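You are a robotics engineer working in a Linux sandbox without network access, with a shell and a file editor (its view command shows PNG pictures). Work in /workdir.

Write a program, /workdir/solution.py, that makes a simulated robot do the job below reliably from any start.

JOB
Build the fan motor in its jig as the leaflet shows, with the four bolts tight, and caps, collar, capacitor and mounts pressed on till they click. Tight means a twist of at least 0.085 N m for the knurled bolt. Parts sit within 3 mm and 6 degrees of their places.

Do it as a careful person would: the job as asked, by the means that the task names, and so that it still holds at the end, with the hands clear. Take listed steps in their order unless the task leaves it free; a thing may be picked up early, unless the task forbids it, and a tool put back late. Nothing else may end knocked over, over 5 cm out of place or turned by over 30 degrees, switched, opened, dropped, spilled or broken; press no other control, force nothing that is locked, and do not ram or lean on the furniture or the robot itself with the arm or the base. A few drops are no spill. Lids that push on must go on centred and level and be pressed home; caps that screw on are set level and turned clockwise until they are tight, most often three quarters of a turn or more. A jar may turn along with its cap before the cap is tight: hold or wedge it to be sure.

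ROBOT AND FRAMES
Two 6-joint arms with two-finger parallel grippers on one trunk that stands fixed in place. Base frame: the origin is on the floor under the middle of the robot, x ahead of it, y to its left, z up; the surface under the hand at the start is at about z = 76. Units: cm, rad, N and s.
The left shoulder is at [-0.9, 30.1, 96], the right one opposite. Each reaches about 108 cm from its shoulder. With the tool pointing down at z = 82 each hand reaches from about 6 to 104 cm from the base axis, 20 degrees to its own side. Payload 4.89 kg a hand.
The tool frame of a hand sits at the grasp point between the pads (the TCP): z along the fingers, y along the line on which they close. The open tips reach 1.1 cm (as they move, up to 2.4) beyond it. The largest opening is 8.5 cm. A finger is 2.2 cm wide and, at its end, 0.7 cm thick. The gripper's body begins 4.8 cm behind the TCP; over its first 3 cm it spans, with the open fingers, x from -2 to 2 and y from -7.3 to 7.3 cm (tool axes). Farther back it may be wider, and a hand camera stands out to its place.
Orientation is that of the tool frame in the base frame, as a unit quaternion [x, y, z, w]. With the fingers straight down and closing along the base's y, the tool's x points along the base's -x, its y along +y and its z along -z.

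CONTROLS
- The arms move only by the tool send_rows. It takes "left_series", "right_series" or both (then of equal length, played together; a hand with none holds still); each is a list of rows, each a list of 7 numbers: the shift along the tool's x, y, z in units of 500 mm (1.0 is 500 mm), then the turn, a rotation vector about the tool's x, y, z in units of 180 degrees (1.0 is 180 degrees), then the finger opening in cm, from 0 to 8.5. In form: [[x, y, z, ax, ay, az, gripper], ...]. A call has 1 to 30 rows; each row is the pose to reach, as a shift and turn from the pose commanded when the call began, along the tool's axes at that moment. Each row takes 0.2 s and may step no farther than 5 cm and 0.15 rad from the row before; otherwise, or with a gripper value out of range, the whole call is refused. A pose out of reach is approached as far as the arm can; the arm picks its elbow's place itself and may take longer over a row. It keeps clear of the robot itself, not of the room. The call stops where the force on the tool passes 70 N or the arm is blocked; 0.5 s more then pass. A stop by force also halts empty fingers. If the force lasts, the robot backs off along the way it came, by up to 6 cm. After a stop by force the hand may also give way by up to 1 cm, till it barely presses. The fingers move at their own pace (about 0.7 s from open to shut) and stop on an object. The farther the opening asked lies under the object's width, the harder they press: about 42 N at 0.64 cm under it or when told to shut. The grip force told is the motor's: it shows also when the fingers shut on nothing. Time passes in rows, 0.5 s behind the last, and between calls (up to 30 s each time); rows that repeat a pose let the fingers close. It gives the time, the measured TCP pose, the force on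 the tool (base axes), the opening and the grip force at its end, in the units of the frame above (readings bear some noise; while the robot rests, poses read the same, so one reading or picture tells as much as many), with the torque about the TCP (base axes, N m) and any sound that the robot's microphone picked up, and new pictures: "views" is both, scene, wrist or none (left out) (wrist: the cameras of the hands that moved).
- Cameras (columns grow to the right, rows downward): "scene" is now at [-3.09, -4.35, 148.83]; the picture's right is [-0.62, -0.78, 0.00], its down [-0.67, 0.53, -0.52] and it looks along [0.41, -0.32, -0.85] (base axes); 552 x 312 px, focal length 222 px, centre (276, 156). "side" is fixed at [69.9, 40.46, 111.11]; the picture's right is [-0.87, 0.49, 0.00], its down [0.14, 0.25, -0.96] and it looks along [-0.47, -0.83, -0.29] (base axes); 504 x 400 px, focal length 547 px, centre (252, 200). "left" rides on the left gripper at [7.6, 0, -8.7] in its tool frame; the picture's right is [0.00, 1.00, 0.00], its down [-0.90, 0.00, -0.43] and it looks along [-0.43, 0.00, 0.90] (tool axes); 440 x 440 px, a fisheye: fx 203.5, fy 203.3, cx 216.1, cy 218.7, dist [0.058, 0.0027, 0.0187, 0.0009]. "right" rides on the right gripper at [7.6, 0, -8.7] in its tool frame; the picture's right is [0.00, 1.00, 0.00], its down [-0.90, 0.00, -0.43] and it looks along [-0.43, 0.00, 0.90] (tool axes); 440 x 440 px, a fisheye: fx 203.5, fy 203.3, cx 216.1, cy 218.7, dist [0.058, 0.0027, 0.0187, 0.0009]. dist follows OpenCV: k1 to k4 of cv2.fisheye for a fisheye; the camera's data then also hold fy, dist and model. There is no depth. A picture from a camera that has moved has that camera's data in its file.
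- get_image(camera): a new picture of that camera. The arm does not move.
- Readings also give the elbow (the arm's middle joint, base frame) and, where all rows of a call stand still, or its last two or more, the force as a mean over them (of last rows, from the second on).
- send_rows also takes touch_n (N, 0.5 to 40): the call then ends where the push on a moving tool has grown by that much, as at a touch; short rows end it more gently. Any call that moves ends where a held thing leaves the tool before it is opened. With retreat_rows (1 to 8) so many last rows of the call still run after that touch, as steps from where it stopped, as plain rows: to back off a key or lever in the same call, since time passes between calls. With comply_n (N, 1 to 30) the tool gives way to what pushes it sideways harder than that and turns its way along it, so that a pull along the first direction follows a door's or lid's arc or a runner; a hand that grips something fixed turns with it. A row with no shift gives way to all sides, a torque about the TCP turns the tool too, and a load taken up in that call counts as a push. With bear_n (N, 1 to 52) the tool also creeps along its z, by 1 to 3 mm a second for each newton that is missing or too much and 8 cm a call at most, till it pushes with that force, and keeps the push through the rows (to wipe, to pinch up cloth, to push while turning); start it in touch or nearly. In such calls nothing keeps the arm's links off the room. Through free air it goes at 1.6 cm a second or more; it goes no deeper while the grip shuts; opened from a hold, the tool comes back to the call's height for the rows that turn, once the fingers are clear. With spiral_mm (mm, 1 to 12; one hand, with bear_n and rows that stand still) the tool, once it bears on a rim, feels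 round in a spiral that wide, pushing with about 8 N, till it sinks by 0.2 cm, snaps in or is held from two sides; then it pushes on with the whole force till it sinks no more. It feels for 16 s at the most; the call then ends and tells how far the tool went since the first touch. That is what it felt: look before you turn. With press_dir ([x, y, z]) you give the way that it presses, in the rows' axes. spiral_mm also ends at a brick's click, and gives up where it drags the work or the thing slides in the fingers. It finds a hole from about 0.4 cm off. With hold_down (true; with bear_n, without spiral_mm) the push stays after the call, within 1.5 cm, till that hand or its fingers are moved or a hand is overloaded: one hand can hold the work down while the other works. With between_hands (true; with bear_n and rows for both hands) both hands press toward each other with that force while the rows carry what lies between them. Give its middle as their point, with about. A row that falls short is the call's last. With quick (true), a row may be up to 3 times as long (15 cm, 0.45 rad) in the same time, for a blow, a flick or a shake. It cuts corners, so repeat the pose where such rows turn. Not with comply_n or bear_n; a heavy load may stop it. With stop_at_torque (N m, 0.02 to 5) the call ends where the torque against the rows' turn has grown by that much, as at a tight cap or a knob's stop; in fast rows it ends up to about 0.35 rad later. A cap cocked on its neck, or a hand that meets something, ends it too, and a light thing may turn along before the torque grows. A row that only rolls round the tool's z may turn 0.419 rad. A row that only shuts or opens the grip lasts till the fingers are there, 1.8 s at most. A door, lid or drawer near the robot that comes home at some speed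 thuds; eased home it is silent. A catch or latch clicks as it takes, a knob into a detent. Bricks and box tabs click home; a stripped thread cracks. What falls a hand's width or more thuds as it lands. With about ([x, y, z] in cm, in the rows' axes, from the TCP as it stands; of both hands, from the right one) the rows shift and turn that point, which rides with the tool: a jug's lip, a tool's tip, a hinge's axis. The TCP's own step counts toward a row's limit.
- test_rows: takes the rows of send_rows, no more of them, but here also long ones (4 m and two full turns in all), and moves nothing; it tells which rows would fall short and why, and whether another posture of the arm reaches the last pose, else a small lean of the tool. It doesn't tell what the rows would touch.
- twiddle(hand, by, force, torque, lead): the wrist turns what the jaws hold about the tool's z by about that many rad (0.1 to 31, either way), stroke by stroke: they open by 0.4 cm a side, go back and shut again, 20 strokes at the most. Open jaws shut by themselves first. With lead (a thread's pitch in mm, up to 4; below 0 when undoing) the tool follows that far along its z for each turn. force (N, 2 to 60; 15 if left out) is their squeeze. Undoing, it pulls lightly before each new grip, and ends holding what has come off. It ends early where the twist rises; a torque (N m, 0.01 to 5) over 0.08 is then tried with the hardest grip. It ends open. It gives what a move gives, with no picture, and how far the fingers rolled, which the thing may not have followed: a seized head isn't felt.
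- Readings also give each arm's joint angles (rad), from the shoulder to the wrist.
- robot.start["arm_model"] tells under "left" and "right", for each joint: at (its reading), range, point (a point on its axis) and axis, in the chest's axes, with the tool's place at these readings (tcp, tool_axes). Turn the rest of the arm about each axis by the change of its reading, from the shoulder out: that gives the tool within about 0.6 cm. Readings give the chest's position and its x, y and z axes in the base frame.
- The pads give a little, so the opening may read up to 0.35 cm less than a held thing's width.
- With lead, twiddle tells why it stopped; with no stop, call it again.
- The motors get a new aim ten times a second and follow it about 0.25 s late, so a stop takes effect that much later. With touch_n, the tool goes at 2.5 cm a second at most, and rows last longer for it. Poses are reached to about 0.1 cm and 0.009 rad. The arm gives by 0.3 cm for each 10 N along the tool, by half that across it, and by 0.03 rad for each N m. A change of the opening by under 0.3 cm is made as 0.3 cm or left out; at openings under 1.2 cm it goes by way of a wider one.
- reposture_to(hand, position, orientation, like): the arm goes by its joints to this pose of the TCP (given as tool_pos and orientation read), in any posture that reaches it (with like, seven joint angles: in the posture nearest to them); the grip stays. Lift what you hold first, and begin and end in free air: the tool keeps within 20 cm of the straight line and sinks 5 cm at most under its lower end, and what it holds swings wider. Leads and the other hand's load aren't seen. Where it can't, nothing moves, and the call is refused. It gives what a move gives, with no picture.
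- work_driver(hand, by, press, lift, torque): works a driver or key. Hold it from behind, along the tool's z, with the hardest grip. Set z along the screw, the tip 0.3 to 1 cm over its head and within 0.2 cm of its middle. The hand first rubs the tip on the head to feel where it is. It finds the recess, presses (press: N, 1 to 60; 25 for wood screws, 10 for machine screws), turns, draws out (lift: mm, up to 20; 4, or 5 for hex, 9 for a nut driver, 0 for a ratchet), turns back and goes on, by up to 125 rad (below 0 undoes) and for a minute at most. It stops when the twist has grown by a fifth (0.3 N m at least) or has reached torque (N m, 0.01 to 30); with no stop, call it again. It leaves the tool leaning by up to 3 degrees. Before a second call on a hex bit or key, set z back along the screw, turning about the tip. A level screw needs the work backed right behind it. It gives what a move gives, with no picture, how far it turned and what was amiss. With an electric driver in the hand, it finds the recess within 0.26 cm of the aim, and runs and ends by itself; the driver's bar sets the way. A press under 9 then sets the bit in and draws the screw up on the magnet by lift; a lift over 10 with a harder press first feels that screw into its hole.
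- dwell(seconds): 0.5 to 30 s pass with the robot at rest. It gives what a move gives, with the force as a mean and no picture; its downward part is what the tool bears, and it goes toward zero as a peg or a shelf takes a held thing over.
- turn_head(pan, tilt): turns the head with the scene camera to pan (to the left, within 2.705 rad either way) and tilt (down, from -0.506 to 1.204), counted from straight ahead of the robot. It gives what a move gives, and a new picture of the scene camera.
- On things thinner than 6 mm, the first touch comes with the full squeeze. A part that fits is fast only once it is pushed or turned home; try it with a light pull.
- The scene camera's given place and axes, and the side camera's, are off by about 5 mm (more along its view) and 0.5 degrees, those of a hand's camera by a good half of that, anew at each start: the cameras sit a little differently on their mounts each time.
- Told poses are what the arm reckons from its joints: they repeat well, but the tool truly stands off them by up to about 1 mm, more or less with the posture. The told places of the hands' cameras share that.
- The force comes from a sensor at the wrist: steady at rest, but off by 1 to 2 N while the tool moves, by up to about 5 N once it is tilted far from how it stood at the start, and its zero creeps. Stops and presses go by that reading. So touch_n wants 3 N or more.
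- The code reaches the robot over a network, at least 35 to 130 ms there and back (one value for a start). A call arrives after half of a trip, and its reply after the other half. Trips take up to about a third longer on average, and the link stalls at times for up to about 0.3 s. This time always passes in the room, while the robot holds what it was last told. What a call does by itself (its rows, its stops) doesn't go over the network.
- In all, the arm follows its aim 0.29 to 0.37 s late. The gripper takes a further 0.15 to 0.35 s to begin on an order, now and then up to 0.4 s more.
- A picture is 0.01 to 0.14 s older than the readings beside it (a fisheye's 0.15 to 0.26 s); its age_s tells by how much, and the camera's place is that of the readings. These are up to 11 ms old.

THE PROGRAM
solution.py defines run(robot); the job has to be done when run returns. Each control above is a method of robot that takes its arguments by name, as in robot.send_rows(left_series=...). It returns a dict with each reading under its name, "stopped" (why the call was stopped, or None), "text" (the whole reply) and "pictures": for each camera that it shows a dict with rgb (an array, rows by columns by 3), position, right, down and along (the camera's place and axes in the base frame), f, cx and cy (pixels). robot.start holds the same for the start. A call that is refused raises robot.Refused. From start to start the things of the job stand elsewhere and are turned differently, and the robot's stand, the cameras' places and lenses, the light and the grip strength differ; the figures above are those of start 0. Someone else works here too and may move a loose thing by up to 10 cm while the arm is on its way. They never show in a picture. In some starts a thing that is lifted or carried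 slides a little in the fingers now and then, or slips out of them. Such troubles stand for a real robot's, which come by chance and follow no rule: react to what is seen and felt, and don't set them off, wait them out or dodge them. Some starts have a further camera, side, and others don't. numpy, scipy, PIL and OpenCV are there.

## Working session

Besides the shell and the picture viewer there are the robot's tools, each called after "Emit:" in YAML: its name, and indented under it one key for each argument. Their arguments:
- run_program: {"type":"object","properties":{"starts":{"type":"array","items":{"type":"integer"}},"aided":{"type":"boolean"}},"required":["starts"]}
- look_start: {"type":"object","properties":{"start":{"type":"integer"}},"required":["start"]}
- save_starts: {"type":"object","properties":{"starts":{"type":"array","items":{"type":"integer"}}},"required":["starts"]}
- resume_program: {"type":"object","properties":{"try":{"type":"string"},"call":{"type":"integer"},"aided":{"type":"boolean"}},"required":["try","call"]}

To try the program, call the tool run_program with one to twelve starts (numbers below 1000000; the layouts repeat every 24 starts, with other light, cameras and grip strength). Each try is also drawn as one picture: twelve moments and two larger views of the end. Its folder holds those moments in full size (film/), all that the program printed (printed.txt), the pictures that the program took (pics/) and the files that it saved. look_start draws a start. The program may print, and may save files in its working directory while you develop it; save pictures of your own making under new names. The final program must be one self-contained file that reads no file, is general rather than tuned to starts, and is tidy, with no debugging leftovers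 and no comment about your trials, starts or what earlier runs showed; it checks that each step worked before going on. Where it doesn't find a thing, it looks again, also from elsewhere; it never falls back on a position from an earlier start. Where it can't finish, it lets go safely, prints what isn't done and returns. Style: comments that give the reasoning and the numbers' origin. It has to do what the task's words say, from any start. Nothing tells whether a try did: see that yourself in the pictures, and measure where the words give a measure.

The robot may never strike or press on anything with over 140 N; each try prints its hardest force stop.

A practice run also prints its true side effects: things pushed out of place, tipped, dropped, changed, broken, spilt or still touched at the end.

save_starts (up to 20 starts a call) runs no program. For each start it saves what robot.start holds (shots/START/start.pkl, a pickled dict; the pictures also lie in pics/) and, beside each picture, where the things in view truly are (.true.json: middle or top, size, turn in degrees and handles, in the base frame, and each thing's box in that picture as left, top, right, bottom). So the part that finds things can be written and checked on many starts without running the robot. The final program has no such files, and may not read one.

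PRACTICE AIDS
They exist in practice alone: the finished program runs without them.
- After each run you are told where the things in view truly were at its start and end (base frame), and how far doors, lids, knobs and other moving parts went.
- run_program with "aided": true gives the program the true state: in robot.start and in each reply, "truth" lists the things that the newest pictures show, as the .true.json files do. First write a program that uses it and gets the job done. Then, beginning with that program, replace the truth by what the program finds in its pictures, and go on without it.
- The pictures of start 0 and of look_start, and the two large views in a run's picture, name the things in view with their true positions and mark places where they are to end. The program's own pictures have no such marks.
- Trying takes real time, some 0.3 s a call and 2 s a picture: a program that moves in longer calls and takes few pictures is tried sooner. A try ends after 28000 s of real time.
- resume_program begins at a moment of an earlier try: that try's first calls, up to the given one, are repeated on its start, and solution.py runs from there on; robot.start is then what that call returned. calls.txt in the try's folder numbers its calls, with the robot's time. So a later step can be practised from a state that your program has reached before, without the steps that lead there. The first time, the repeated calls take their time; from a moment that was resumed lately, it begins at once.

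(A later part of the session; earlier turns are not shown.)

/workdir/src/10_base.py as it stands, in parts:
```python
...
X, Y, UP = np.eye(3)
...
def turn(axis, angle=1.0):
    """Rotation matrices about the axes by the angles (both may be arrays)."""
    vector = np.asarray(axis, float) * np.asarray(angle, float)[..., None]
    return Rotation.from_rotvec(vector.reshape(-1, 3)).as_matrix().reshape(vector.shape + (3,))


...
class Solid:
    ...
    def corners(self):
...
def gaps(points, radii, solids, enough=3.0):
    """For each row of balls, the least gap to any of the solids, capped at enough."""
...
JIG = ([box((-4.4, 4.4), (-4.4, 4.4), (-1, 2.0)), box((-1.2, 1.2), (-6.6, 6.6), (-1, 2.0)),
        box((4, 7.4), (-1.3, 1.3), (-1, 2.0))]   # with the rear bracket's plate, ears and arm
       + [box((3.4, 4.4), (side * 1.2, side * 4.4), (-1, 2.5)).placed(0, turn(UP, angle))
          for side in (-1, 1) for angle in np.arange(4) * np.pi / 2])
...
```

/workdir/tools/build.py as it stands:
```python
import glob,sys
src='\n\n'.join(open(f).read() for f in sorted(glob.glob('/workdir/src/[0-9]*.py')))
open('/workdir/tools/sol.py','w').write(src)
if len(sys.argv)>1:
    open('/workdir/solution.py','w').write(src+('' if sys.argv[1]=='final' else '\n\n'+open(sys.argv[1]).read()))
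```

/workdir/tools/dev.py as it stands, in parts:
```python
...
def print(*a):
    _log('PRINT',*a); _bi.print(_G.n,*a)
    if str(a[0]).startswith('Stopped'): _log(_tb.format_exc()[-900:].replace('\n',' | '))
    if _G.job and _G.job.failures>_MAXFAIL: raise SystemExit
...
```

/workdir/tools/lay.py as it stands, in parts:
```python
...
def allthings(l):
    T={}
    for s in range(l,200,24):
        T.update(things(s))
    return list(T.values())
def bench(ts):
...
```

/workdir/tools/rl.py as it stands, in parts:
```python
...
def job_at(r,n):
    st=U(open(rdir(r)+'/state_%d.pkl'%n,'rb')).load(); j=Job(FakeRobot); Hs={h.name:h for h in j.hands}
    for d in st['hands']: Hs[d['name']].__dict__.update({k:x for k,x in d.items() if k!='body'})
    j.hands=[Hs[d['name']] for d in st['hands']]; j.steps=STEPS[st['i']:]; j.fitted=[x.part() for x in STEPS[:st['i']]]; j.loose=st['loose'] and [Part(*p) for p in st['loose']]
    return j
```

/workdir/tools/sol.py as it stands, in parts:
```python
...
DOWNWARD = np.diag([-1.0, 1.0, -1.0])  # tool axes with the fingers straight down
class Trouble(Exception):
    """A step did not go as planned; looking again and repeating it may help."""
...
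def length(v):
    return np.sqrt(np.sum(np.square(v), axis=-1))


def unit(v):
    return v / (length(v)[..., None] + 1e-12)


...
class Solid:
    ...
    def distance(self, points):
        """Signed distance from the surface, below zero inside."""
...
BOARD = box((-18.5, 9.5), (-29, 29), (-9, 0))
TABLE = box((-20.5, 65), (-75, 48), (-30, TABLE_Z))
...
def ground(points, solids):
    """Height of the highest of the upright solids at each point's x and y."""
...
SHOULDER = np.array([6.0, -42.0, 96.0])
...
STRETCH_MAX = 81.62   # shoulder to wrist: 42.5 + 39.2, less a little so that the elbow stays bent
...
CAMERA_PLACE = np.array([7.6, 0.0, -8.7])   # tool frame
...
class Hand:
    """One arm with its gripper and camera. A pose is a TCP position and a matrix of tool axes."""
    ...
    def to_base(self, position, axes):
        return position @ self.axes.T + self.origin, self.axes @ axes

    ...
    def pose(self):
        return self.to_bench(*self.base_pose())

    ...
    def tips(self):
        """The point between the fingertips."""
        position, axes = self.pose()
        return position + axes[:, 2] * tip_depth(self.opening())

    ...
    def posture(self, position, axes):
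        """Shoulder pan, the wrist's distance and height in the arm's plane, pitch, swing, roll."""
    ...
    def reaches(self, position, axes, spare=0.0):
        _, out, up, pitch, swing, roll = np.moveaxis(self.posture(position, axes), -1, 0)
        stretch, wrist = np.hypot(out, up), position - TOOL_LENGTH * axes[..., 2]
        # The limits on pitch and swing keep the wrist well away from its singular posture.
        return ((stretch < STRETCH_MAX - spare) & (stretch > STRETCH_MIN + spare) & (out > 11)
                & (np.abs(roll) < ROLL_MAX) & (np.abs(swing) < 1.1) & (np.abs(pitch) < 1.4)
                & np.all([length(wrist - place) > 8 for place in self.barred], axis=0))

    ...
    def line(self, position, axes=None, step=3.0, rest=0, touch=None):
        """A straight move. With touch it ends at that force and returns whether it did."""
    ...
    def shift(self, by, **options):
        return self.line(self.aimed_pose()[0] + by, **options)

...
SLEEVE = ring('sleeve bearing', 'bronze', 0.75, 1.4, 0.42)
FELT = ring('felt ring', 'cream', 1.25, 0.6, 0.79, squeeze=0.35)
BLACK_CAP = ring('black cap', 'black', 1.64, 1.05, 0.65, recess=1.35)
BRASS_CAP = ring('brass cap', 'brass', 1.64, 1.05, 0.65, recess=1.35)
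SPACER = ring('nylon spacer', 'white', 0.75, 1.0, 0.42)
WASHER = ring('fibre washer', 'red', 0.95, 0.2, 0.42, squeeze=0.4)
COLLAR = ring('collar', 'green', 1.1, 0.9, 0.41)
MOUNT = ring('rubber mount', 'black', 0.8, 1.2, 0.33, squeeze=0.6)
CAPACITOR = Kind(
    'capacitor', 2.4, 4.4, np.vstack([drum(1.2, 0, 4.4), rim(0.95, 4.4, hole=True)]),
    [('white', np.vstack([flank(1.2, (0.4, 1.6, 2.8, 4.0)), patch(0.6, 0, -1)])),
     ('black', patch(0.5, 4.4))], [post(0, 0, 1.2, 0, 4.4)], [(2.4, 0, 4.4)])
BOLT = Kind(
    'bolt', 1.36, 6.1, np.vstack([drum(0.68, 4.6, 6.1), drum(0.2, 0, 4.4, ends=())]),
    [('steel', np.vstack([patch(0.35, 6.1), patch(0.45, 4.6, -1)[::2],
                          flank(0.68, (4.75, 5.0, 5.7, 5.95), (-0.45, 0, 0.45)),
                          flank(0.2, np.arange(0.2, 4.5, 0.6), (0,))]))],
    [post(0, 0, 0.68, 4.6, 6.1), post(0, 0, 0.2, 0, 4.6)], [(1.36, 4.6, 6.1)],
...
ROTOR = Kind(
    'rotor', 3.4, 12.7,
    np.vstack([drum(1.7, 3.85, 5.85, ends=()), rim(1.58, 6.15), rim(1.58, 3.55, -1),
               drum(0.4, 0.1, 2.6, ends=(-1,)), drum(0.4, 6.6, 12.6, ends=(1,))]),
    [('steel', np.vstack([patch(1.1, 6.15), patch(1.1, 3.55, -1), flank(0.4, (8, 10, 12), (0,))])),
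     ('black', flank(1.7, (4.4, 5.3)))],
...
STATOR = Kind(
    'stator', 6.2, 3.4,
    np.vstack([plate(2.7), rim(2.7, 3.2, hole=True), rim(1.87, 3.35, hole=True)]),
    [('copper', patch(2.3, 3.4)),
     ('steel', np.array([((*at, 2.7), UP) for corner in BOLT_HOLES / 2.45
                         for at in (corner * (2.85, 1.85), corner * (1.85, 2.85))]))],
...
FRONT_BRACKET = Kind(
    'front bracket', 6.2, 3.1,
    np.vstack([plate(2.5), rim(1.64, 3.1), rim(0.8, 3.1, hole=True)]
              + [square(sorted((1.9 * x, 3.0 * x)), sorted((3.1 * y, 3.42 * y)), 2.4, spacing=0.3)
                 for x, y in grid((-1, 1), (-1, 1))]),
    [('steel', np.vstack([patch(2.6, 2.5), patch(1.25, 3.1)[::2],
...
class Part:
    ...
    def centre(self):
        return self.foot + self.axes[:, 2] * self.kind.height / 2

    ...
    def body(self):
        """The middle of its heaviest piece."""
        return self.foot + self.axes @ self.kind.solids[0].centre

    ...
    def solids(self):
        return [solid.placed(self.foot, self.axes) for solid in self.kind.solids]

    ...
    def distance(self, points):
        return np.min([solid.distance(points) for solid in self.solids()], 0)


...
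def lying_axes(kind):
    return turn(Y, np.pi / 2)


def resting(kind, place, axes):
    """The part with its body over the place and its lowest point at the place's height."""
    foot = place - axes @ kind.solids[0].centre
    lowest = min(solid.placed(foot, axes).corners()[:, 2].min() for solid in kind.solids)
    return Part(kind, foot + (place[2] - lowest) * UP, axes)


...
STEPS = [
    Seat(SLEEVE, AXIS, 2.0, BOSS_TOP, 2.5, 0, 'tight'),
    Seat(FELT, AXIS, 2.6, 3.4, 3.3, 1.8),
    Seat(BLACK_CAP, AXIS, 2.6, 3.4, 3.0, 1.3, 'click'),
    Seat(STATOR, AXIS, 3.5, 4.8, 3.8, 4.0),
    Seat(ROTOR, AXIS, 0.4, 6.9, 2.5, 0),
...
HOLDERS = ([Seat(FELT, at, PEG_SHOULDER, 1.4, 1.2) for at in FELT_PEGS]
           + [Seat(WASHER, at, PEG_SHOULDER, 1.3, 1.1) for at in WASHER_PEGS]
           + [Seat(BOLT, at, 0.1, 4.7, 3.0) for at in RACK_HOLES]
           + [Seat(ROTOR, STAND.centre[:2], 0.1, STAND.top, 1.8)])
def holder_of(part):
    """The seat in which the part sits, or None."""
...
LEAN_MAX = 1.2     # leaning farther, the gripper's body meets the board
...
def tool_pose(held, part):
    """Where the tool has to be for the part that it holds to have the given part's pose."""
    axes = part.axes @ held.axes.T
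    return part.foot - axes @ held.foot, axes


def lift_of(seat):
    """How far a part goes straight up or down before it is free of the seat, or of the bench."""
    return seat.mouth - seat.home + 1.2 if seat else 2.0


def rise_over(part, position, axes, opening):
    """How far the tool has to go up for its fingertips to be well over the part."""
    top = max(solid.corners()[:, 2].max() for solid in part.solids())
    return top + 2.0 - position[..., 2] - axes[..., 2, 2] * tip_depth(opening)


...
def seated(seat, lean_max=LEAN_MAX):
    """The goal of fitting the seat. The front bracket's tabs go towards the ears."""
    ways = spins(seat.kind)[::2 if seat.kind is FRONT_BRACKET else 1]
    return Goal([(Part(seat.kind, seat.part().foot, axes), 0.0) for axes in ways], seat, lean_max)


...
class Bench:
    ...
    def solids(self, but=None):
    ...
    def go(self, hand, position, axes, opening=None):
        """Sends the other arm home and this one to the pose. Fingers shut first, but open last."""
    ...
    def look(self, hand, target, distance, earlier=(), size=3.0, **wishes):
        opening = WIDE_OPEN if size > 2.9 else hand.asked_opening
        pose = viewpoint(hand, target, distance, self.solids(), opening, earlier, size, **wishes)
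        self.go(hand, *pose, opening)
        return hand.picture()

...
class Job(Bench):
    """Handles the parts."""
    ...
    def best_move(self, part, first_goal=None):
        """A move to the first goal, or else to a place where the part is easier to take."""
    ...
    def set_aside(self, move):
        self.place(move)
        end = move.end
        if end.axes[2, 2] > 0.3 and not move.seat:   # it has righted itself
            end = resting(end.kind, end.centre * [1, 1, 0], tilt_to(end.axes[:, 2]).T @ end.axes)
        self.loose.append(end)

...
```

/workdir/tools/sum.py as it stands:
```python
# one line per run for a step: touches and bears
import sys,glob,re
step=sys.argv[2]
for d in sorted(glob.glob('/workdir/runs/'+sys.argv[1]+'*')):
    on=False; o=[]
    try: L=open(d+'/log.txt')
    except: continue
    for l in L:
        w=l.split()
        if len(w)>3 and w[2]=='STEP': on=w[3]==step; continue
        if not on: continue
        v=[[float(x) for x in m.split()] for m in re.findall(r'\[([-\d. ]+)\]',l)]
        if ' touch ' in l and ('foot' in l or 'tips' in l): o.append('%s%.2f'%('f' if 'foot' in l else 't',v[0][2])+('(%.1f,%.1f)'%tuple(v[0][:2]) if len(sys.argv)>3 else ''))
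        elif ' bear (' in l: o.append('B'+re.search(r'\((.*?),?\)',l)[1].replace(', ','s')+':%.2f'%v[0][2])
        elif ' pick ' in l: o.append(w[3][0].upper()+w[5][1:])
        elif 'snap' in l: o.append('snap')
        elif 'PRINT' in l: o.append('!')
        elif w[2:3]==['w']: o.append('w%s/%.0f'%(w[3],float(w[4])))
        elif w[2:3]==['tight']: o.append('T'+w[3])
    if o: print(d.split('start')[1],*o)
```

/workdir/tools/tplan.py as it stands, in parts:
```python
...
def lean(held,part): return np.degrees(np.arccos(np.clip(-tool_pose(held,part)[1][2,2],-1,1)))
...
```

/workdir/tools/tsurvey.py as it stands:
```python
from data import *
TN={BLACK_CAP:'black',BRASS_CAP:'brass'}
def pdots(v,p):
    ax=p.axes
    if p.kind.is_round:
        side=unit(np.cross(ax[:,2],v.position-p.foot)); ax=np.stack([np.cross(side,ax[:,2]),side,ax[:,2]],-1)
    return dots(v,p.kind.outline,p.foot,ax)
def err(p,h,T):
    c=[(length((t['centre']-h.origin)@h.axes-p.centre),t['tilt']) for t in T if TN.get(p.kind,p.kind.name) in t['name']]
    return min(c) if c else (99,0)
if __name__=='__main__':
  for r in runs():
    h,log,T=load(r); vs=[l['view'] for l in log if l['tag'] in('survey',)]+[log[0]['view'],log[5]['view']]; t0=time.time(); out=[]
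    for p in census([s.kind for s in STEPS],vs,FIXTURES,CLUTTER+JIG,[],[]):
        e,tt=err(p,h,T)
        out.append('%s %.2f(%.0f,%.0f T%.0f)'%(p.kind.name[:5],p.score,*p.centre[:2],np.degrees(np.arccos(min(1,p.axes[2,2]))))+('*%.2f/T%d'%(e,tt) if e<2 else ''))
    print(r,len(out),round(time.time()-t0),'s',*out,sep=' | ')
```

View /workdir/runs/035_start120/film.png

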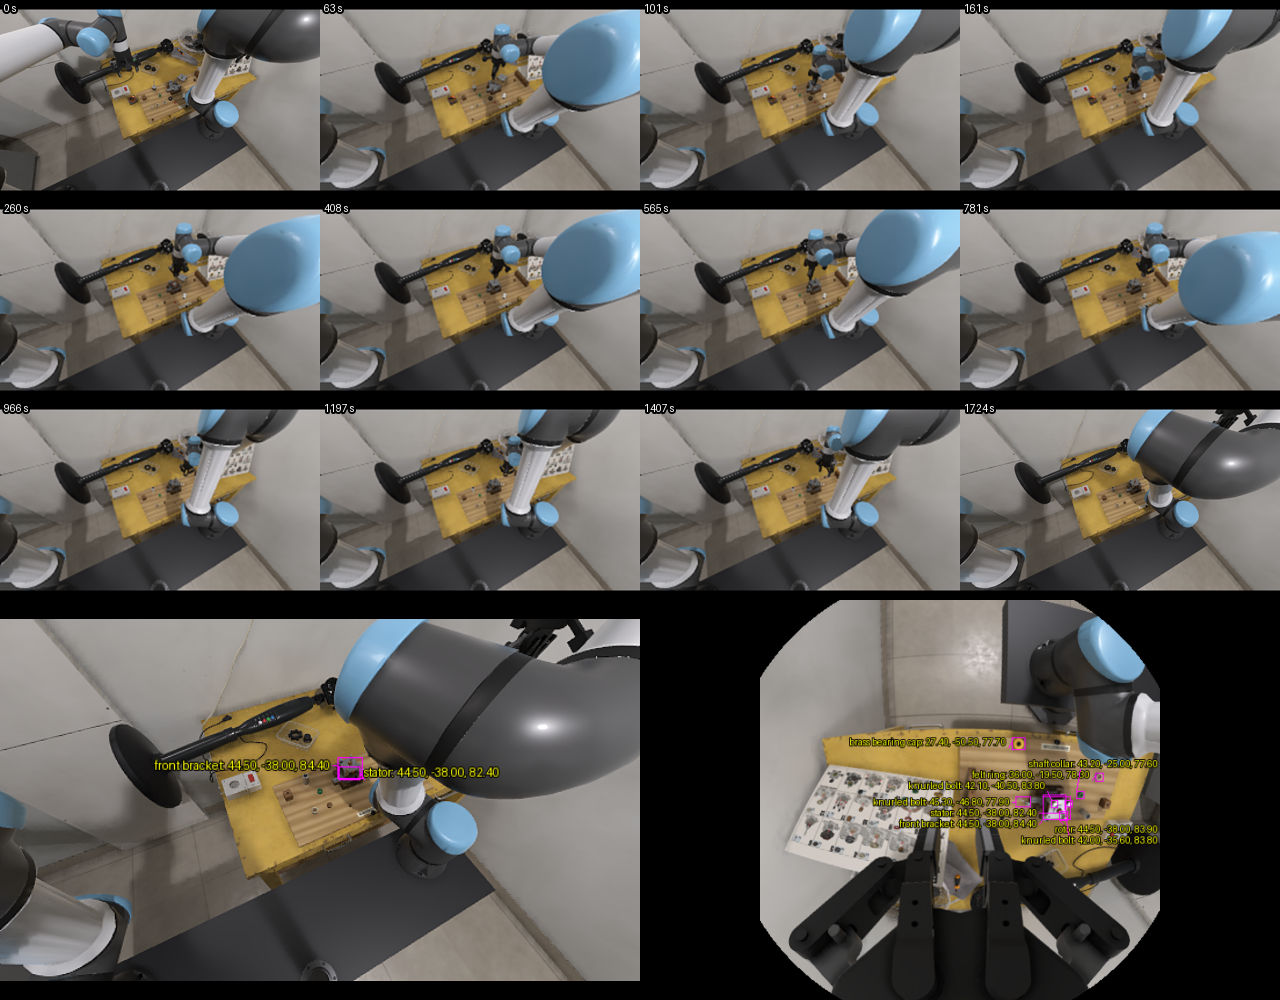

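```bash
cd /workdir && nproc && cat > tmp/t2.py <<'EOF'
from rl import *
from tplan import lean
j=job_at('035_start120',360)
j.loose=[p for p in j.loose if p.kind is not BOLT]
for yaw in (-29,61,151,241):
    ax=turn(UP,np.radians(yaw))@lying_axes(BOLT)
    p=Part(BOLT,np.array([.75,-8.81,.68])-ax[:,2]*3.05,ax)
    print(yaw,p.body.round(1),'gap',gaps(np.vstack([s.corners() for s in p.solids()])[None],0.0,JIG))
    j.loose.append(p); t=time.time()
    m=j.best_move(p,seated(STEPS[12])); j.loose.remove(p)
    print(m and (m.cost,m.width,lean(m.held,m.start),lean(m.held,m.end),m.end.foot),time.time()-t)
EOF
./py tmp/t2.py
```

```text
2
-29 [ 2.8 -9.9  0.7] gap [0.834]
(np.float64(4.0834465771149215), 1.36, np.float64(37.50000000008344), np.float64(52.50000000000001), array([ 2.45, -2.45,  3.6 ])) 0.2883484363555908
61 [ 1.9 -6.8  0.7] gap [0.434]
None 2.329610586166382
151 [-1.3 -7.7  0.7] gap [0.411]
None 0.8007609844207764
241 [ -0.4 -10.8   0.7] gap [0.794]
(np.float64(3.5838504820487893), 1.36, np.float64(52.50000000006076), np.float64(37.5), array([ 2.45, -2.45,  3.6 ])) 0.15531396865844727
```

```bash
cd /workdir && cat > tools/drops.py <<'EOF'
import sys,glob,re
for d in sorted(glob.glob('/workdir/runs/'+sys.argv[1]+'*/log.txt')):
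    L=open(d).read().split('\n'); ex=None
    for i,l in enumerate(L):
        if ' exam ' in l: ex=l
        if ' pick ' in l: pk=l
        if 'PRINT' in l and ('left the tool' in l or 'slipped' in l):
            nx=[x for x in L[i:] if ' exam ' in x][:1]
            f=lambda s:re.sub(r' +',' ',re.sub(r'TRUE.*?\]','',s.split('exam')[1]))
            print(d.split('/')[3],l.split()[0],re.search(r'row \d+|slipped',l)[0],f(ex),pk.split()[5],'->',*[f(x) for x in nx])
EOF
python3 tools/drops.py 0
```

```text
024_start7 404 row 7  bolt [ -8.27 -25.49 3.15] T0 s0.97 T0 L0/0 ->
029_start114 538 row 11  rubber mount [-17.67 -27.33 0.6 ] T0 s1.29  L0/0 ->  rubber mount [-11.28 -20.54 0.6 ] T0 s1.34 
029_start119 403 row 20  bolt [ 5.38 -25.47 3.15] T0 s1.34 T0 L3/3 ->  bolt [ -8.21 -25.51 3.15] T0 s1.26 T0
029_start119 441 row 6  bolt [ 3.66 -8.6 0.68] T90 s1.07 T90 L0/0 ->  rubber mount [-17.56 -29.8 -0.6 ] T0 s1.22 
029_start99 99 row 5  black cap [-12.74 30.38 -0.12] T18 s1.19 T24 L7/23 ->  rotor [ 5.82 26.39 6.35] T0 s0.96 T0
029_start99 529 row 8  bolt [ -8.04 -25.54 3.15] T0 s1.22 T0 L0/0 ->  bolt [ 2.97 -7.98 0.68] T90 s1.07 T90
035_start120 371 row 10  bolt [ -8.23 -25.58 3.15] T0 s1.19 T0 L0/0 ->  bolt [ 0.76 -8.81 0.68] T90 s1.08 T90
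035_start122 93 row 9  felt ring [-8.46 12.49 1.1 ] T0 s1.35 T0 L0/0 ->  felt ring [-8.5 12.54 1.1 ] T0 s1.33 T0
035_start122 110 row 9  felt ring [-8.5 12.54 1.1 ] T0 s1.33 T0 L0/0 ->  felt ring [-8.58 12.49 1.1 ] T0 s1.34 T0
035_start124 83 row 2  felt ring [-8.44 12.52 1.1 ] T0 s1.33 T0 L0/0 ->  felt ring [-8.45 12.54 1.1 ] T0 s1.31 T0
035_start124 547 row 12  rubber mount [-14.27 -4.58 0.6 ] T0 s1.36  L0/0 ->  rubber mount [-5.13 -5.27 0.6 ] T0 s1.27 
035_start134 555 row 7  rubber mount [-13.15 -22.97 0.6 ] T0 s1.38  L0/0 ->  rubber mount [-11.9 -21.99 0.6 ] T0 s1.36 
035_start140 184 row 4  rotor [ 9.99 14.77 5.15] T0 s0.97 T0 L0/0 ->  rotor [ 9.92 14.85 5.15] T0 s0.97 T0
035_start140 553 row 6  felt ring [-8.51 18.45 1.1 ] T0 s1.31 T0 L0/0 ->  capacitor [-16.16 2.89 1.2 ] T90 s1.03 
035_start140 585 row 11  felt ring [-8.57 18.41 1.1 ] T0 s1.29 T0 L0/0 ->  capacitor [-16.16 2.88 1.2 ] T90 s1.03 
```

```bash
cd /workdir && tools/C 035_start122 78 135 170 | grep -v STOCK; echo; tools/C 035_start124 70 110 170| grep -v STOCK;  echo; tools/C 035_start140 170 215 170| grep -v STOCK; echo; tools/C 035_start140 535 760 170 | grep -v STOCK
```

```text
82 send_rows {} stopped in row 2 (left hand): the held thing left the tool
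84 w 2.23 3.5 miss [-0. 0. -0.04]
86 inhand TRUE[0.1 0.05 0.18] T1 w 2.23
87 send_rows {'touch_n': 4} stopped in row 9 (left hand): the held thing left the tool
90 inhand TRUE[0.03 0.08 0.79] T3 w 2.23
91 touch False foot [-8.47 12.5 0.6 ] [ 0.07 -0.49 -0.1 ] 2.23
93 PRINT Trying again: stopped in row 9 (left hand): the held thing left the tool
95 exam felt ring [-8.5 12.54 1.1 ] T0 s1.33 TRUE[0.04 0.04 0.07] T0
95 pick left c0.6 L0/0 op1.0 held [-0.3 0. 0.1] to [0. 0. 2.6] T0
101 w 2.23 4.1 miss [0.01 0. 0.02]
103 inhand TRUE[ 0.06 0.03 -0. ] T0 w 2.23
104 send_rows {'touch_n': 4} stopped in row 9 (left hand): the held thing left the tool
107 inhand TRUE[0.04 0.03 0.75] T2 w 2.23
108 touch False foot [-8.55 12.5 0.66] [ 0.07 -0.35 0.3 ] 2.23
110 PRINT Trying again: stopped in row 9 (left hand): the held thing left the tool
112 exam felt ring [-8.58 12.49 1.1 ] T0 s1.34 TRUE[0.05 0.02 0.07] T0
112 pick left c0.4 L0/0 op1.0 held [0. 0. 0.1] to [0. 0. 2.6] T0
118 w 2.23 4.3 miss [ 0.02 0. -0. ]
120 inhand TRUE[ 0.03 -0.04 0.08] T1 w 2.23
121 touch True foot [0.07 0. 2.52] [ 0.21 -0.49 0.8 ] 2.23
125 touch True tips [-0.06 -0.01 3.16] [ 0.14 -1.27 0.6 ] 1.8
126 STEP 2 black cap real 650 cpu 24
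130 exam black cap [-10.95 -1.89 0.53] T0 s1.35 TRUE[ 0.03 -0.03 0.04] T0
130 pick left c0.1 L0/0 op1.0 held [0. 0. 0.23] to [0. 0. 2.6] T0

70 bear (40,) [ 0.15 -0.03 3.35] [ 0.15 0.08 38.8 ] 0.0
72 STEP 1 felt ring real 401 cpu 20
74 exam felt ring [-8.44 12.52 1.1 ] T0 s1.33 TRUE[-0. 0.02 0.03] T0
74 pick left c0.1 L0/0 op1.0 held [0. 0. 0.1] to [0. 0. 2.6] T0
80 send_rows {} stopped in row 2 (left hand): the held thing left the tool
81 send_rows {} stopped in row 1 (left hand): the held thing left the tool
82 send_rows {} stopped in row 2 (left hand): the held thing left the tool
83 PRINT Trying again: stopped in row 2 (left hand): the held thing left the tool
100 exam felt ring [-8.45 12.54 1.1 ] T0 s1.31 TRUE[0.01 0. 0.03] T0
100 pick left c0.1 L0/0 op1.0 held [0. 0. 0.1] to [0. 0. 2.6] T0
105 send_rows {} stopped in row 2 (left hand): the held thing left the tool
107 w 2.23 5.0 miss [-0.03 0. -0. ]
109 inhand TRUE[ 0.07 0.01 -0. ] T0 w 2.23
110 touch True foot [-0.03 -0.06 3.24] [0.35 0.07 0.2 ] 2.23

170 touch True tips [-0. -0.09 6.88] [0.42 0.14 1. ] 4.04
171 STEP 4 rotor real 775 cpu 34
176 exam rotor [ 9.99 14.77 5.15] T0 s0.97 TRUE[ 0.03 0.05 -0.14] T0
176 pick left c0.0 L0/0 op1.0 held [0. 0. 9.79] to [0. 0. 0.4] T0
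182 w 0.79 42.8 miss [ 0.07 0. -0. ]
183 send_rows {} stopped in row 4 (left hand): the held thing left the tool
184 PRINT Trying again: stopped in row 4 (left hand): the held thing left the tool
204 exam rotor [ 9.92 14.85 5.15] T0 s0.97 TRUE[ 0.02 0.04 -0.14] T0
204 pick left c0.0 L0/0 op1.0 held [0. 0. 9.79] to [0. 0. 0.4] T0
210 w 0.79 42.7 miss [-0.04 0. -0.04]
212 inhand TRUE[ 0.1 0.03 -0.07] T0 w 0.79
214 touch True foot [-0. -0.05 0.39] [ 0.64 0.07 -0.2 ] 0.79

538 tight 0.140
540 touch True tips [ 2.46 -2.44 9.67] [ 0.42 -0.14 2.4 ] 0.0
541 STEP 13 felt ring real 4001 cpu 64
543 exam felt ring [-8.51 18.45 1.1 ] T0 s1.31 TRUE[ 0.07 0.11 -0.09] T0
543 pick left c0.1 L0/0 op1.0 held [0. 0. 0.1] to [0. 0. 8.8] T0
549 send_rows {} stopped in row 2 (left hand): the held thing left the tool
551 w 2.23 6.1 miss [-0.03 0. 0.05]
552 send_rows {} stopped in row 6 (left hand): the held thing left the tool
553 PRINT Trying again: stopped in row 6 (left hand): the held thing left the tool
575 exam capacitor [-16.16 2.89 1.2 ] T90 s1.03 
577 exam felt ring [-8.57 18.41 1.1 ] T0 s1.29 TRUE[-0.01 0.14 -0.09] T0
577 pick left c0.2 L0/0 op1.0 held [0. 0. 0.1] to [0. 0. 8.8] T0
583 w 2.23 5.4 miss [ 0.08 0. -0.03]
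584 send_rows {} stopped in row 11 (left hand): the held thing left the tool
585 PRINT Trying again: stopped in row 11 (left hand): the held thing left the tool
607 exam capacitor [-16.16 2.88 1.2 ] T90 s1.03 
613 exam felt ring [-2.6 7.29 0.3 ] T0 s0.78 TRUE[0.03 0.03 0.51] T31
620 exam felt ring [-2.57 7.42 0.3 ] T0 s0.88 TRUE[ 0. -0.1 0.51] T31
620 pick left c3.5 L15/15 op0.5 held [0.93 0. 0.19] to [0. 0. 8.8] T0
624 touch True tips [-1.93 6.92 1.59] [-0.5 1.63 2.5 ] 3.0
625 PRINT Trying again: the fingers met something on their way to the felt ring.
647 exam felt ring [-2.61 7.24 0.3 ] T0 s0.74 TRUE[0.05 0.08 0.51] T31
653 exam felt ring [-2.66 7.33 0.3 ] T0 s0.91 TRUE[ 0.09 -0.01 0.51] T31
653 pick left c3.9 L23/23 op0.5 held [-0.71 0. 0.28] to [-8.5 12.5 0.8] T0
659 w 2.33 4.3 miss [0.01 0. 0.01]
661 inhand TRUE[0.06 0. 0.41] T31 w 2.33
662 touch False foot [-8.49 12.45 0.67] [-0.28 0.71 3.5 ] 2.28
666 exam felt ring [-8.53 12.5 1.1 ] T0 s1.27 TRUE[ 0.02 0.05 -0.09] T0
666 pick left c0.7 L0/0 op1.0 held [0. 0. 0.1] to [0. 0. 8.8] T0
673 w 2.28 4.8 miss [-0.01 0. -0.05]
675 inhand TRUE[ 0.07 0.11 -0.15] T0 w 2.28
676 touch True foot [ 0.05 -0. 9.4 ] [ 0.14 -0.28 1.3 ] 2.28
680 touch True tips [-0.02 0.04 9.37] [0.14 0. 1.4 ] 1.84
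681 STEP 14 brass cap real 4506 cpu 113
686 exam brass cap [-5.02 7.42 0.53] T0 s1.25 TRUE[-0.02 0.11 -0.12] T0
686 pick left c0.2 L0/0 op1.0 held [0. 0. 0.23] to [0. 0. 8.8] T0
693 w 3.24 35.0 miss [-0.02 0. -0.02]
695 inhand TRUE[ 0.01 0.05 -0.09] T0 w 3.24
696 touch True foot [-0.08 -0.02 9.23] [ 0.35 -0.21 0.9 ] 3.24
700 touch True tips [ 0.03 -0.03 9.98] [0.35 0.07 2.4 ] 1.44
701 bear (20,) [ 0.05 -0.04 9.95] [ 0.04 0.54 17.29] 1.48
702 send_rows {'bear_n': 30, 'comply_n': 1} heard: snap
702 bear (30,) [-0.02 -0.03 9.83] [ 0.26 0.87 28.09] 1.48
704 STEP 15 collar real 4613 cpu 114
708 exam collar [-3.99 -6.79 0.45] T0 s1.35 TRUE[ 0.02 0.1 -0.14] T0
708 pick left c0.3 L0/0 op1.0 held [-0.3 0. 0.15] to [0. 0. 9.9] T0
716 w 1.96 31.4 miss [ 0.01 0. -0.01]
719 inhand TRUE[ 0.08 0.04 -0.13] T0 w 1.96
720 touch True foot [-0.03 -0.01 12.79] [ 0.64 -0.35 1. ] 2.16
721 bear (10, 0) [ 0.29 -0.01 10.95] [ 0.56 -0.05 1.34] 2.21
723 touch True foot [-0.01 -0.02 9.98] [ 0.42 -0.14 2. ] 2.21
727 touch True tips [ 0.07 -0. 10.91] [0.28 0. 2.1 ] 1.24
728 bear (20,) [ 0.09 -0.02 10.88] [ 0.11 0.64 16.86] 1.24
729 send_rows {'bear_n': 30, 'comply_n': 1} heard: snap
729 bear (30,) [ 0. 0.03 10.74] [-0.33 0.94 27.82] 1.24
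731 STEP 16 capacitor real 4754 cpu 116
738 exam capacitor [-16.19 2.88 1.2 ] T90 s1.02 
738 pick left c3.1 L38/53 op1.0 held [1.31 0. 0.55] to [-14.8 25. 0. ] T0
744 w 2.35 36.8 miss [ 0.03 0. -0.02]
746 inhand w 2.35
747 touch False foot [-14.72 25.01 -0.02] [-1.63 2.62 2.6 ] 2.35
756 exam capacitor [-14.73 25.01 2.2 ] T180 s0.89 
756 pick left c3.0 L38/53 op1.0 held [ 1.67 0. -2.48] to [-13.7 26.91 1.2 ] T90
```

```bash
cd /workdir && grep -h "^FELT = " runs/*/solution.py | sort | uniq -c; for s in 1 13; do python3 tools/sum.py '029' $s; python3 tools/sum.py '035' $s;  done; ls runs | head -40 | tr '\n' ' '; grep -il felt runs/00*/printed.txt runs/01*/printed.txt
```

```text
     41 FELT = ring('felt ring', 'cream', 1.25, 0.6, 0.79, squeeze=0.35)
101 L0/0 w2.29/3 f2.69 t3.15
102 R0/0 w2.21/5 f3.25 t3.16
105 L0/0 w2.23/3 f3.33 B10s0:2.61 f2.68 t3.21
107 R0/0 w2.24/4 f3.15 t3.17
108 L0/0 w2.27/4 f3.23 t3.19
109 L0/0 w2.21/5 f3.28 t3.82 B10:3.07
113 L0/0 w2.28/5 f3.18 t3.20
114 R0/0 w2.27/7 f3.00 t3.19
116 L0/0 w2.28/4 f3.13 t3.15
119 R0/0 w2.28/6 f3.19 t3.14
98 L0/0 w2.32/4 f3.20 t3.16
99 R0/0 w2.22/3 f2.70 t3.14
120 R0/0 w2.24/4 f3.23 t3.15
121 R0/0 w2.27/4 f3.21 t3.17
122 L0/0 w2.23/4 f0.60 ! L0/0 w2.23/4 f0.66 ! L0/0 w2.23/4 f2.52 t3.16
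124 L0/0 ! L0/0 w2.23/5 f3.24 t3.17
125 L0/0 w2.32/3 f3.09 t3.17
128 R0/0 w2.28/4 f3.19 t3.19
129 L0/0 w2.32/3 f2.60 t3.18
130 L0/0 w2.24/5 f3.19 t3.19
133 L0/0 w2.27/4 f2.60 t3.20
134 L0/0 w2.29/4 f3.16 t3.17
135 L0/0 w2.2/6 f3.20 t3.18
140 L0/0 w2.28/5 f3.19 t3.15
102 R0/0 w2.21/6 f9.33 t9.37
107 R0/0 w2.24/4 f9.46 t9.37
114 R0/0 w2.24/4 f9.02 t9.38
119 R0/0 w2.28/5 f9.39 t9.37
99 R0/0 w2.22/4 f9.18 t9.35
122 L0/0 w2.23/4 f9.05 t9.35
124 L0/0 w2.23/6 f9.40 t9.36
125 L0/0 w2.24/4 f9.39 t9.35
128 R0/0 w2.25/5 f9.43 t9.38
129 L0/0 w2.32/3 f8.80 t9.36
130 L0/0 w2.24/5 f9.42 t9.39
133 L0/0 w2.27/4 f9.42 t9.38
134 L0/0 w2.29/5 f9.36 t9.36
135 L0/0 w2.2/6 f9.45 t9.36
140 L0/0 w2.23/6 ! L0/0 w2.23/5 ! L15/15 t1.59 ! L23/23 w2.33/4 f0.67 L0/0 w2.28/5 f9.40 t9.37
002_start1 005_start14 006_start14 007_start0 007_start14 008_start0 009_start19 010_start19 011_start19 012_start19 013_start7 014_start7 015_start7 016_start7 017_start7 018_start7 019_start7 020_start0 020_start1 020_start21 020_start6 021_start0 021_start7 022_start7 023_start7 024_start7 025_start7 026_start7 027_start7 028_start0 028_start14 028_start25 028_start45 029_start101 029_start102 029_start105 029_start107 029_start108 029_start109 029_start113 runs/005_start14/printed.txt
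runs/009_start19/printed.txt
runs/010_start19/printed.txt
runs/012_start19/printed.txt
runs/013_start7/printed.txt
runs/019_start7/printed.txt
```

```bash
cd /workdir && cat > tools/stress.py <<'EOF'
# kinematic stress test of planner and routes: stress.py mode seeds
from rl import *
from tplan import lean
import sol,lay,collections
NM={'sleeve bearing':SLEEVE,'felt ring':FELT,'stator':STATOR,'rotor':ROTOR,'nylon spacer':SPACER,'fibre washer':WASHER,'front bracket':FRONT_BRACKET,'black bearing cap':BLACK_CAP,'brass bearing cap':BRASS_CAP,'knurled bolt':BOLT,'shaft collar':COLLAR,'round capacitor':CAPACITOR,'rubber mount':MOUNT}
def send(s,positions,axes,rest=0,openings=None,**o):
    axes=np.broadcast_to(axes,(len(positions),3,3))
    if not s.reaches(np.array(positions),axes,-0.1).all():
        p=s.posture(np.array(positions),axes); 
        if np.hypot(p[:,1],p[:,2]).max()>81.8 or np.hypot(p[:,1],p[:,2]).min()<16: raise Trouble('out of reach')
    s.aim=s.to_base(positions[-1],axes[-1]); return False
Hand.send=send
Hand.base_pose=lambda s:getattr(s,'aim',(np.array([28.,-68,120])*s.mirror,DOWNWARD))
Hand.opening=lambda s:s.w if s.held else s.asked_opening
class V: pass
def pic(s):
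    v=V(); p,a=s.pose(); v.position=p+a@CAMERA_PLACE; return v
Hand.picture=pic
LAY={}
def layout(l):
    if l not in LAY:
        ts=lay.allthings(l); LAY[l]=(ts,*lay.bench(ts))
    return LAY[l]
def free(p,S):
    pts=np.vstack([s.corners() for s in p.solids()]+[p.centre[None]])
    return gaps(pts[None],0.0,[s for s in S if s not in (BOARD,TABLE)])[0]>0.03 and abs(gaps(pts[None],0.0,[BOARD,TABLE])[0])<0.02 and min(p.distance(s.corners()).min() for s in S[3:])>0 and (p.kind not in (ROTOR,STATOR) or np.ptp(ground(pts,[BOARD]))==0)
def rand_pose(kind,xy,rng,lie):
    at=np.array([*xy,ground(np.array([[*xy,0.]]),[BOARD])[0]]); spin=turn(UP,rng.uniform(0,6.3))
    return resting(kind,at,spin@lying_axes(kind) if lie and kind.is_round else spin)
def make(l,rng):
    ts,o,yaw=layout(l); j=Job(FakeRobot)
    for h in j.hands: h.origin,h.axes=o,turn(UP,yaw)
    j.hands.sort(key=lambda hand: (max(length((o - SHOULDER * hand.mirror)[:2]), 83), hand.name != 'right'))
    if length((o - SHOULDER * j.hands[0].mirror)[:2])<=60: j.hands.pop()
    j.unparked=[]; j.loose=[s.part() for s in HOLDERS[:-1]]
    left=[s.kind for s in STEPS if s.kind not in (FELT,WASHER,BOLT)]; todo=[]
    for t in ts:
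        k=NM.get(t['name'])
        if k in left: left.remove(k); todo.append((k,((t['centre']-o)@turn(UP,yaw))[:2],t['tilt']>45))
    todo+=[(k,np.array([rng.uniform(-19,0),rng.uniform(-28,20)]),rng.random()<.5) for k in left]
    for k,xy,lie in sorted(todo,key=lambda e:-e[0].width):
        for n in range(200):
            p=rand_pose(k,xy+rng.normal(0,1.5+n*.05,2),rng,lie)
            if free(p,j.solids()) and p.centre[0]>-20: break
        j.loose.append(p)
    return j
def examine(j,part):
    kind,holder=part.kind,holder_of(part)
    size = kind.width if holder and kind is BOLT else max(kind.width, kind.height)
    hand=j.looker(part.body) if hasattr(j,'looker') else min(j.hands, key=lambda hand: max(length(hand.posture(part.body + 8 * UP, DOWNWARD)[1:3]), STRETCH_MAX + 3))
    views=[]
    for _ in range(1 if holder else 2): views.append(j.look(hand,part.centre,14+.5*size,views,.6+.6*size))
def do(j,m,part):
    h=m.hand; position,axes=tool_pose(m.held,m.start); way = unit(UP - axes[2, 1] * axes[:, 1])
    j.go(h,position+rise_over(part,position,axes,m.width)*way,axes,m.opening); h.line(position); h.held=m.held; h.w=m.width; j.loose.remove(part)
    h.shift(lift_of(holder_of(part))*UP)
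    position,axes=tool_pose(m.held,m.end); j.go(h,position+lift_of(m.seat)*UP,axes); h.line(position); h.held=None; h.asked_opening=m.opening
    top=max(m.end.foot[2]+part.kind.height,m.seat.mouth if m.seat else part.kind.width); h.shift((top+1.5-h.tips()[2])*UP)
def step(j,seat,part,out):
    for k in range(5):
        part=part or min([p for p in j.loose if p.kind is seat.kind],key=lambda p:length(p.centre))
        desc='%s@%s T%.0f y%.0f'%(part.kind.name,part.centre.round(1),np.degrees(np.arccos(np.clip(part.axes[2,2],-1,1))),np.degrees(np.arctan2(*part.axes[1::-1,2])))
        try:
            st='look'; examine(j,part); t=time.time()
            m=j.best_move(part,seated(seat,LEAN_MAX if seat.kind is BOLT or k>3 else 0.3))
            if not m:
                keep=j.loose; j.loose=[part]; m=j.best_move(part); j.loose=keep
                out.append(('BLOCKED ' if m else 'NONE ')+desc); break
            st='move '+m.hand.name; do(j,m,part)
        except Trouble as e:
            out.append('%s %s %s'%(st,e,desc))
            for h in j.hands: h.held=None; h.aim=(np.array([28.,-68,120])*h.mirror,DOWNWARD)
            j.unparked=[]; break
        if m.seat is seat: return
        j.place=lambda m:0; j.set_aside(m); part=j.loose[-1]
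    else: out.append('LOOP '+desc)
    if part in j.loose: j.loose.remove(part)
if __name__=='__main__':
    mode=sys.argv[1]; n=0
    for seed in eval(sys.argv[2]):
        rng=np.random.default_rng(seed); j=make(seed%24,rng); out=[]; t0=time.time()
        for seat in STEPS:
            part=None
            if mode=='drop':
                src=min([p for p in j.loose if p.kind is seat.kind],key=lambda p:length(p.centre)); j.loose.remove(src)
                while True:
                    xy=src.centre[:2]*rng.random()+rng.normal(0,2.5,2); k=seat.kind
                    part=rand_pose(k,xy,rng,k in (BOLT,ROTOR,CAPACITOR) or rng.random()<(k.height/k.width)**2*.7)
                    if free(part,j.solids()) and xy[0]>-20: break
                j.loose.append(part)
            step(j,seat,part,out); j.fitted.append(seat.part()); n+=1
        print(seed,'%.0fs'%(time.time()-t0),*out,sep=' | ',flush=True)
EOF
python3 tools/build.py; (timeout 550 ./py tools/stress.py plain 'range(24)' > tmp/s1.txt 2>&1 &) ; timeout 550 ./py tools/stress.py drop 'range(24)' > tmp/s2.txt 2>&1; cat tmp/s1.txt tmp/s2.txt | sed 's/  */ /g' | grep -v '^[0-9]* | [0-9]*s$'; wc -l tmp/s?.txt
```

```text
1 | 20s | move right no free route stator@[ 1.9 34.9 0.5] T0 y0
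3 | 15s | move right no free route black cap@[-10.3 31.3 -0.7] T0 y0
9 | 28s | BLOCKED black cap@[-3.9 6. 0.5] T0 y0
13 | 21s | NONE rubber mount@[ -6. -27.3 0.6] T0 y0
14 | 42s | look no free route front bracket@[ 5.5 -15.7 1.6] T0 y0 | look no free route bolt@[ 0.8 -25.5 3.2] T0 y0 | look no free route bolt@[ -3.8 -25.5 3.2] T0 y0 | look no free route bolt@[ 5.2 -25.5 3.2] T0 y0 | look no free route bolt@[ -8.2 -25.5 3.2] T0 y0 | look no free route collar@[ -2.2 -19.6 0.5] T0 y0 | NONE rubber mount@[-2.4 5.5 0.6] T0 y0
16 | 19s | move right no free route sleeve bearing@[-4.8 34.5 -0.4] T90 y83
17 | 33s | BLOCKED sleeve bearing@[ 0.3 21.5 0.7] T0 y0
0 | 27s | NONE fibre washer@[-10.8 -0.2 0.1] T0 y0
1 | 26s | move right no free route rotor@[ 6.5 17.1 1.7] T90 y112
3 | 59s | move right no free route black cap@[-8.1 33.1 -0.7] T0 y0 | NONE sleeve bearing@[2.8 5.6 0.7] T0 y0
6 | 26s | NONE bolt@[ -1.5 -22.4 0.7] T90 y-4
8 | 46s | BLOCKED sleeve bearing@[-4.2 -5.9 0.8] T90 y-60 | NONE nylon spacer@[-2.3 5.2 0.5] T0 y0
9 | 57s | NONE bolt@[-0.3 -7.3 0.7] T90 y158 | BLOCKED bolt@[ 1. -17.1 0.7] T90 y110 | LOOP bolt@[-15.9 -9.1 0.7] T90 y30
10 | 30s | BLOCKED bolt@[ -1.6 -21.1 0.7] T90 y-32 | NONE bolt@[-0.3 -8.5 0.7] T90 y134
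13 | 34s | NONE bolt@[ 2.6 -8. 0.7] T90 y169 | LOOP bolt@[-10.9 -15.2 0.7] T90 y30
14 | 24s | BLOCKED sleeve bearing@[-5.7 2.3 0.8] T90 y89 | look no free route front bracket@[ 9.3 -13.3 1.6] T0 y0 | look no free route bolt@[ -0.3 -17.1 0.7] T90 y26 | move right no free route bolt@[-15.1 -6. 0.7] T90 y-60 | look no free route bolt@[ 0.4 -11.9 0.7] T90 y-81 | look no free route bolt@[ -0.6 -18.1 0.7] T90 y167 | move right no free route collar@[ 3.2 -6.9 0.4] T0 y0 | look no free route capacitor@[ -2. -15.7 1.2] T90 y-42
  24 tmp/s1.txt
  15 tmp/s2.txt
  39 total
```

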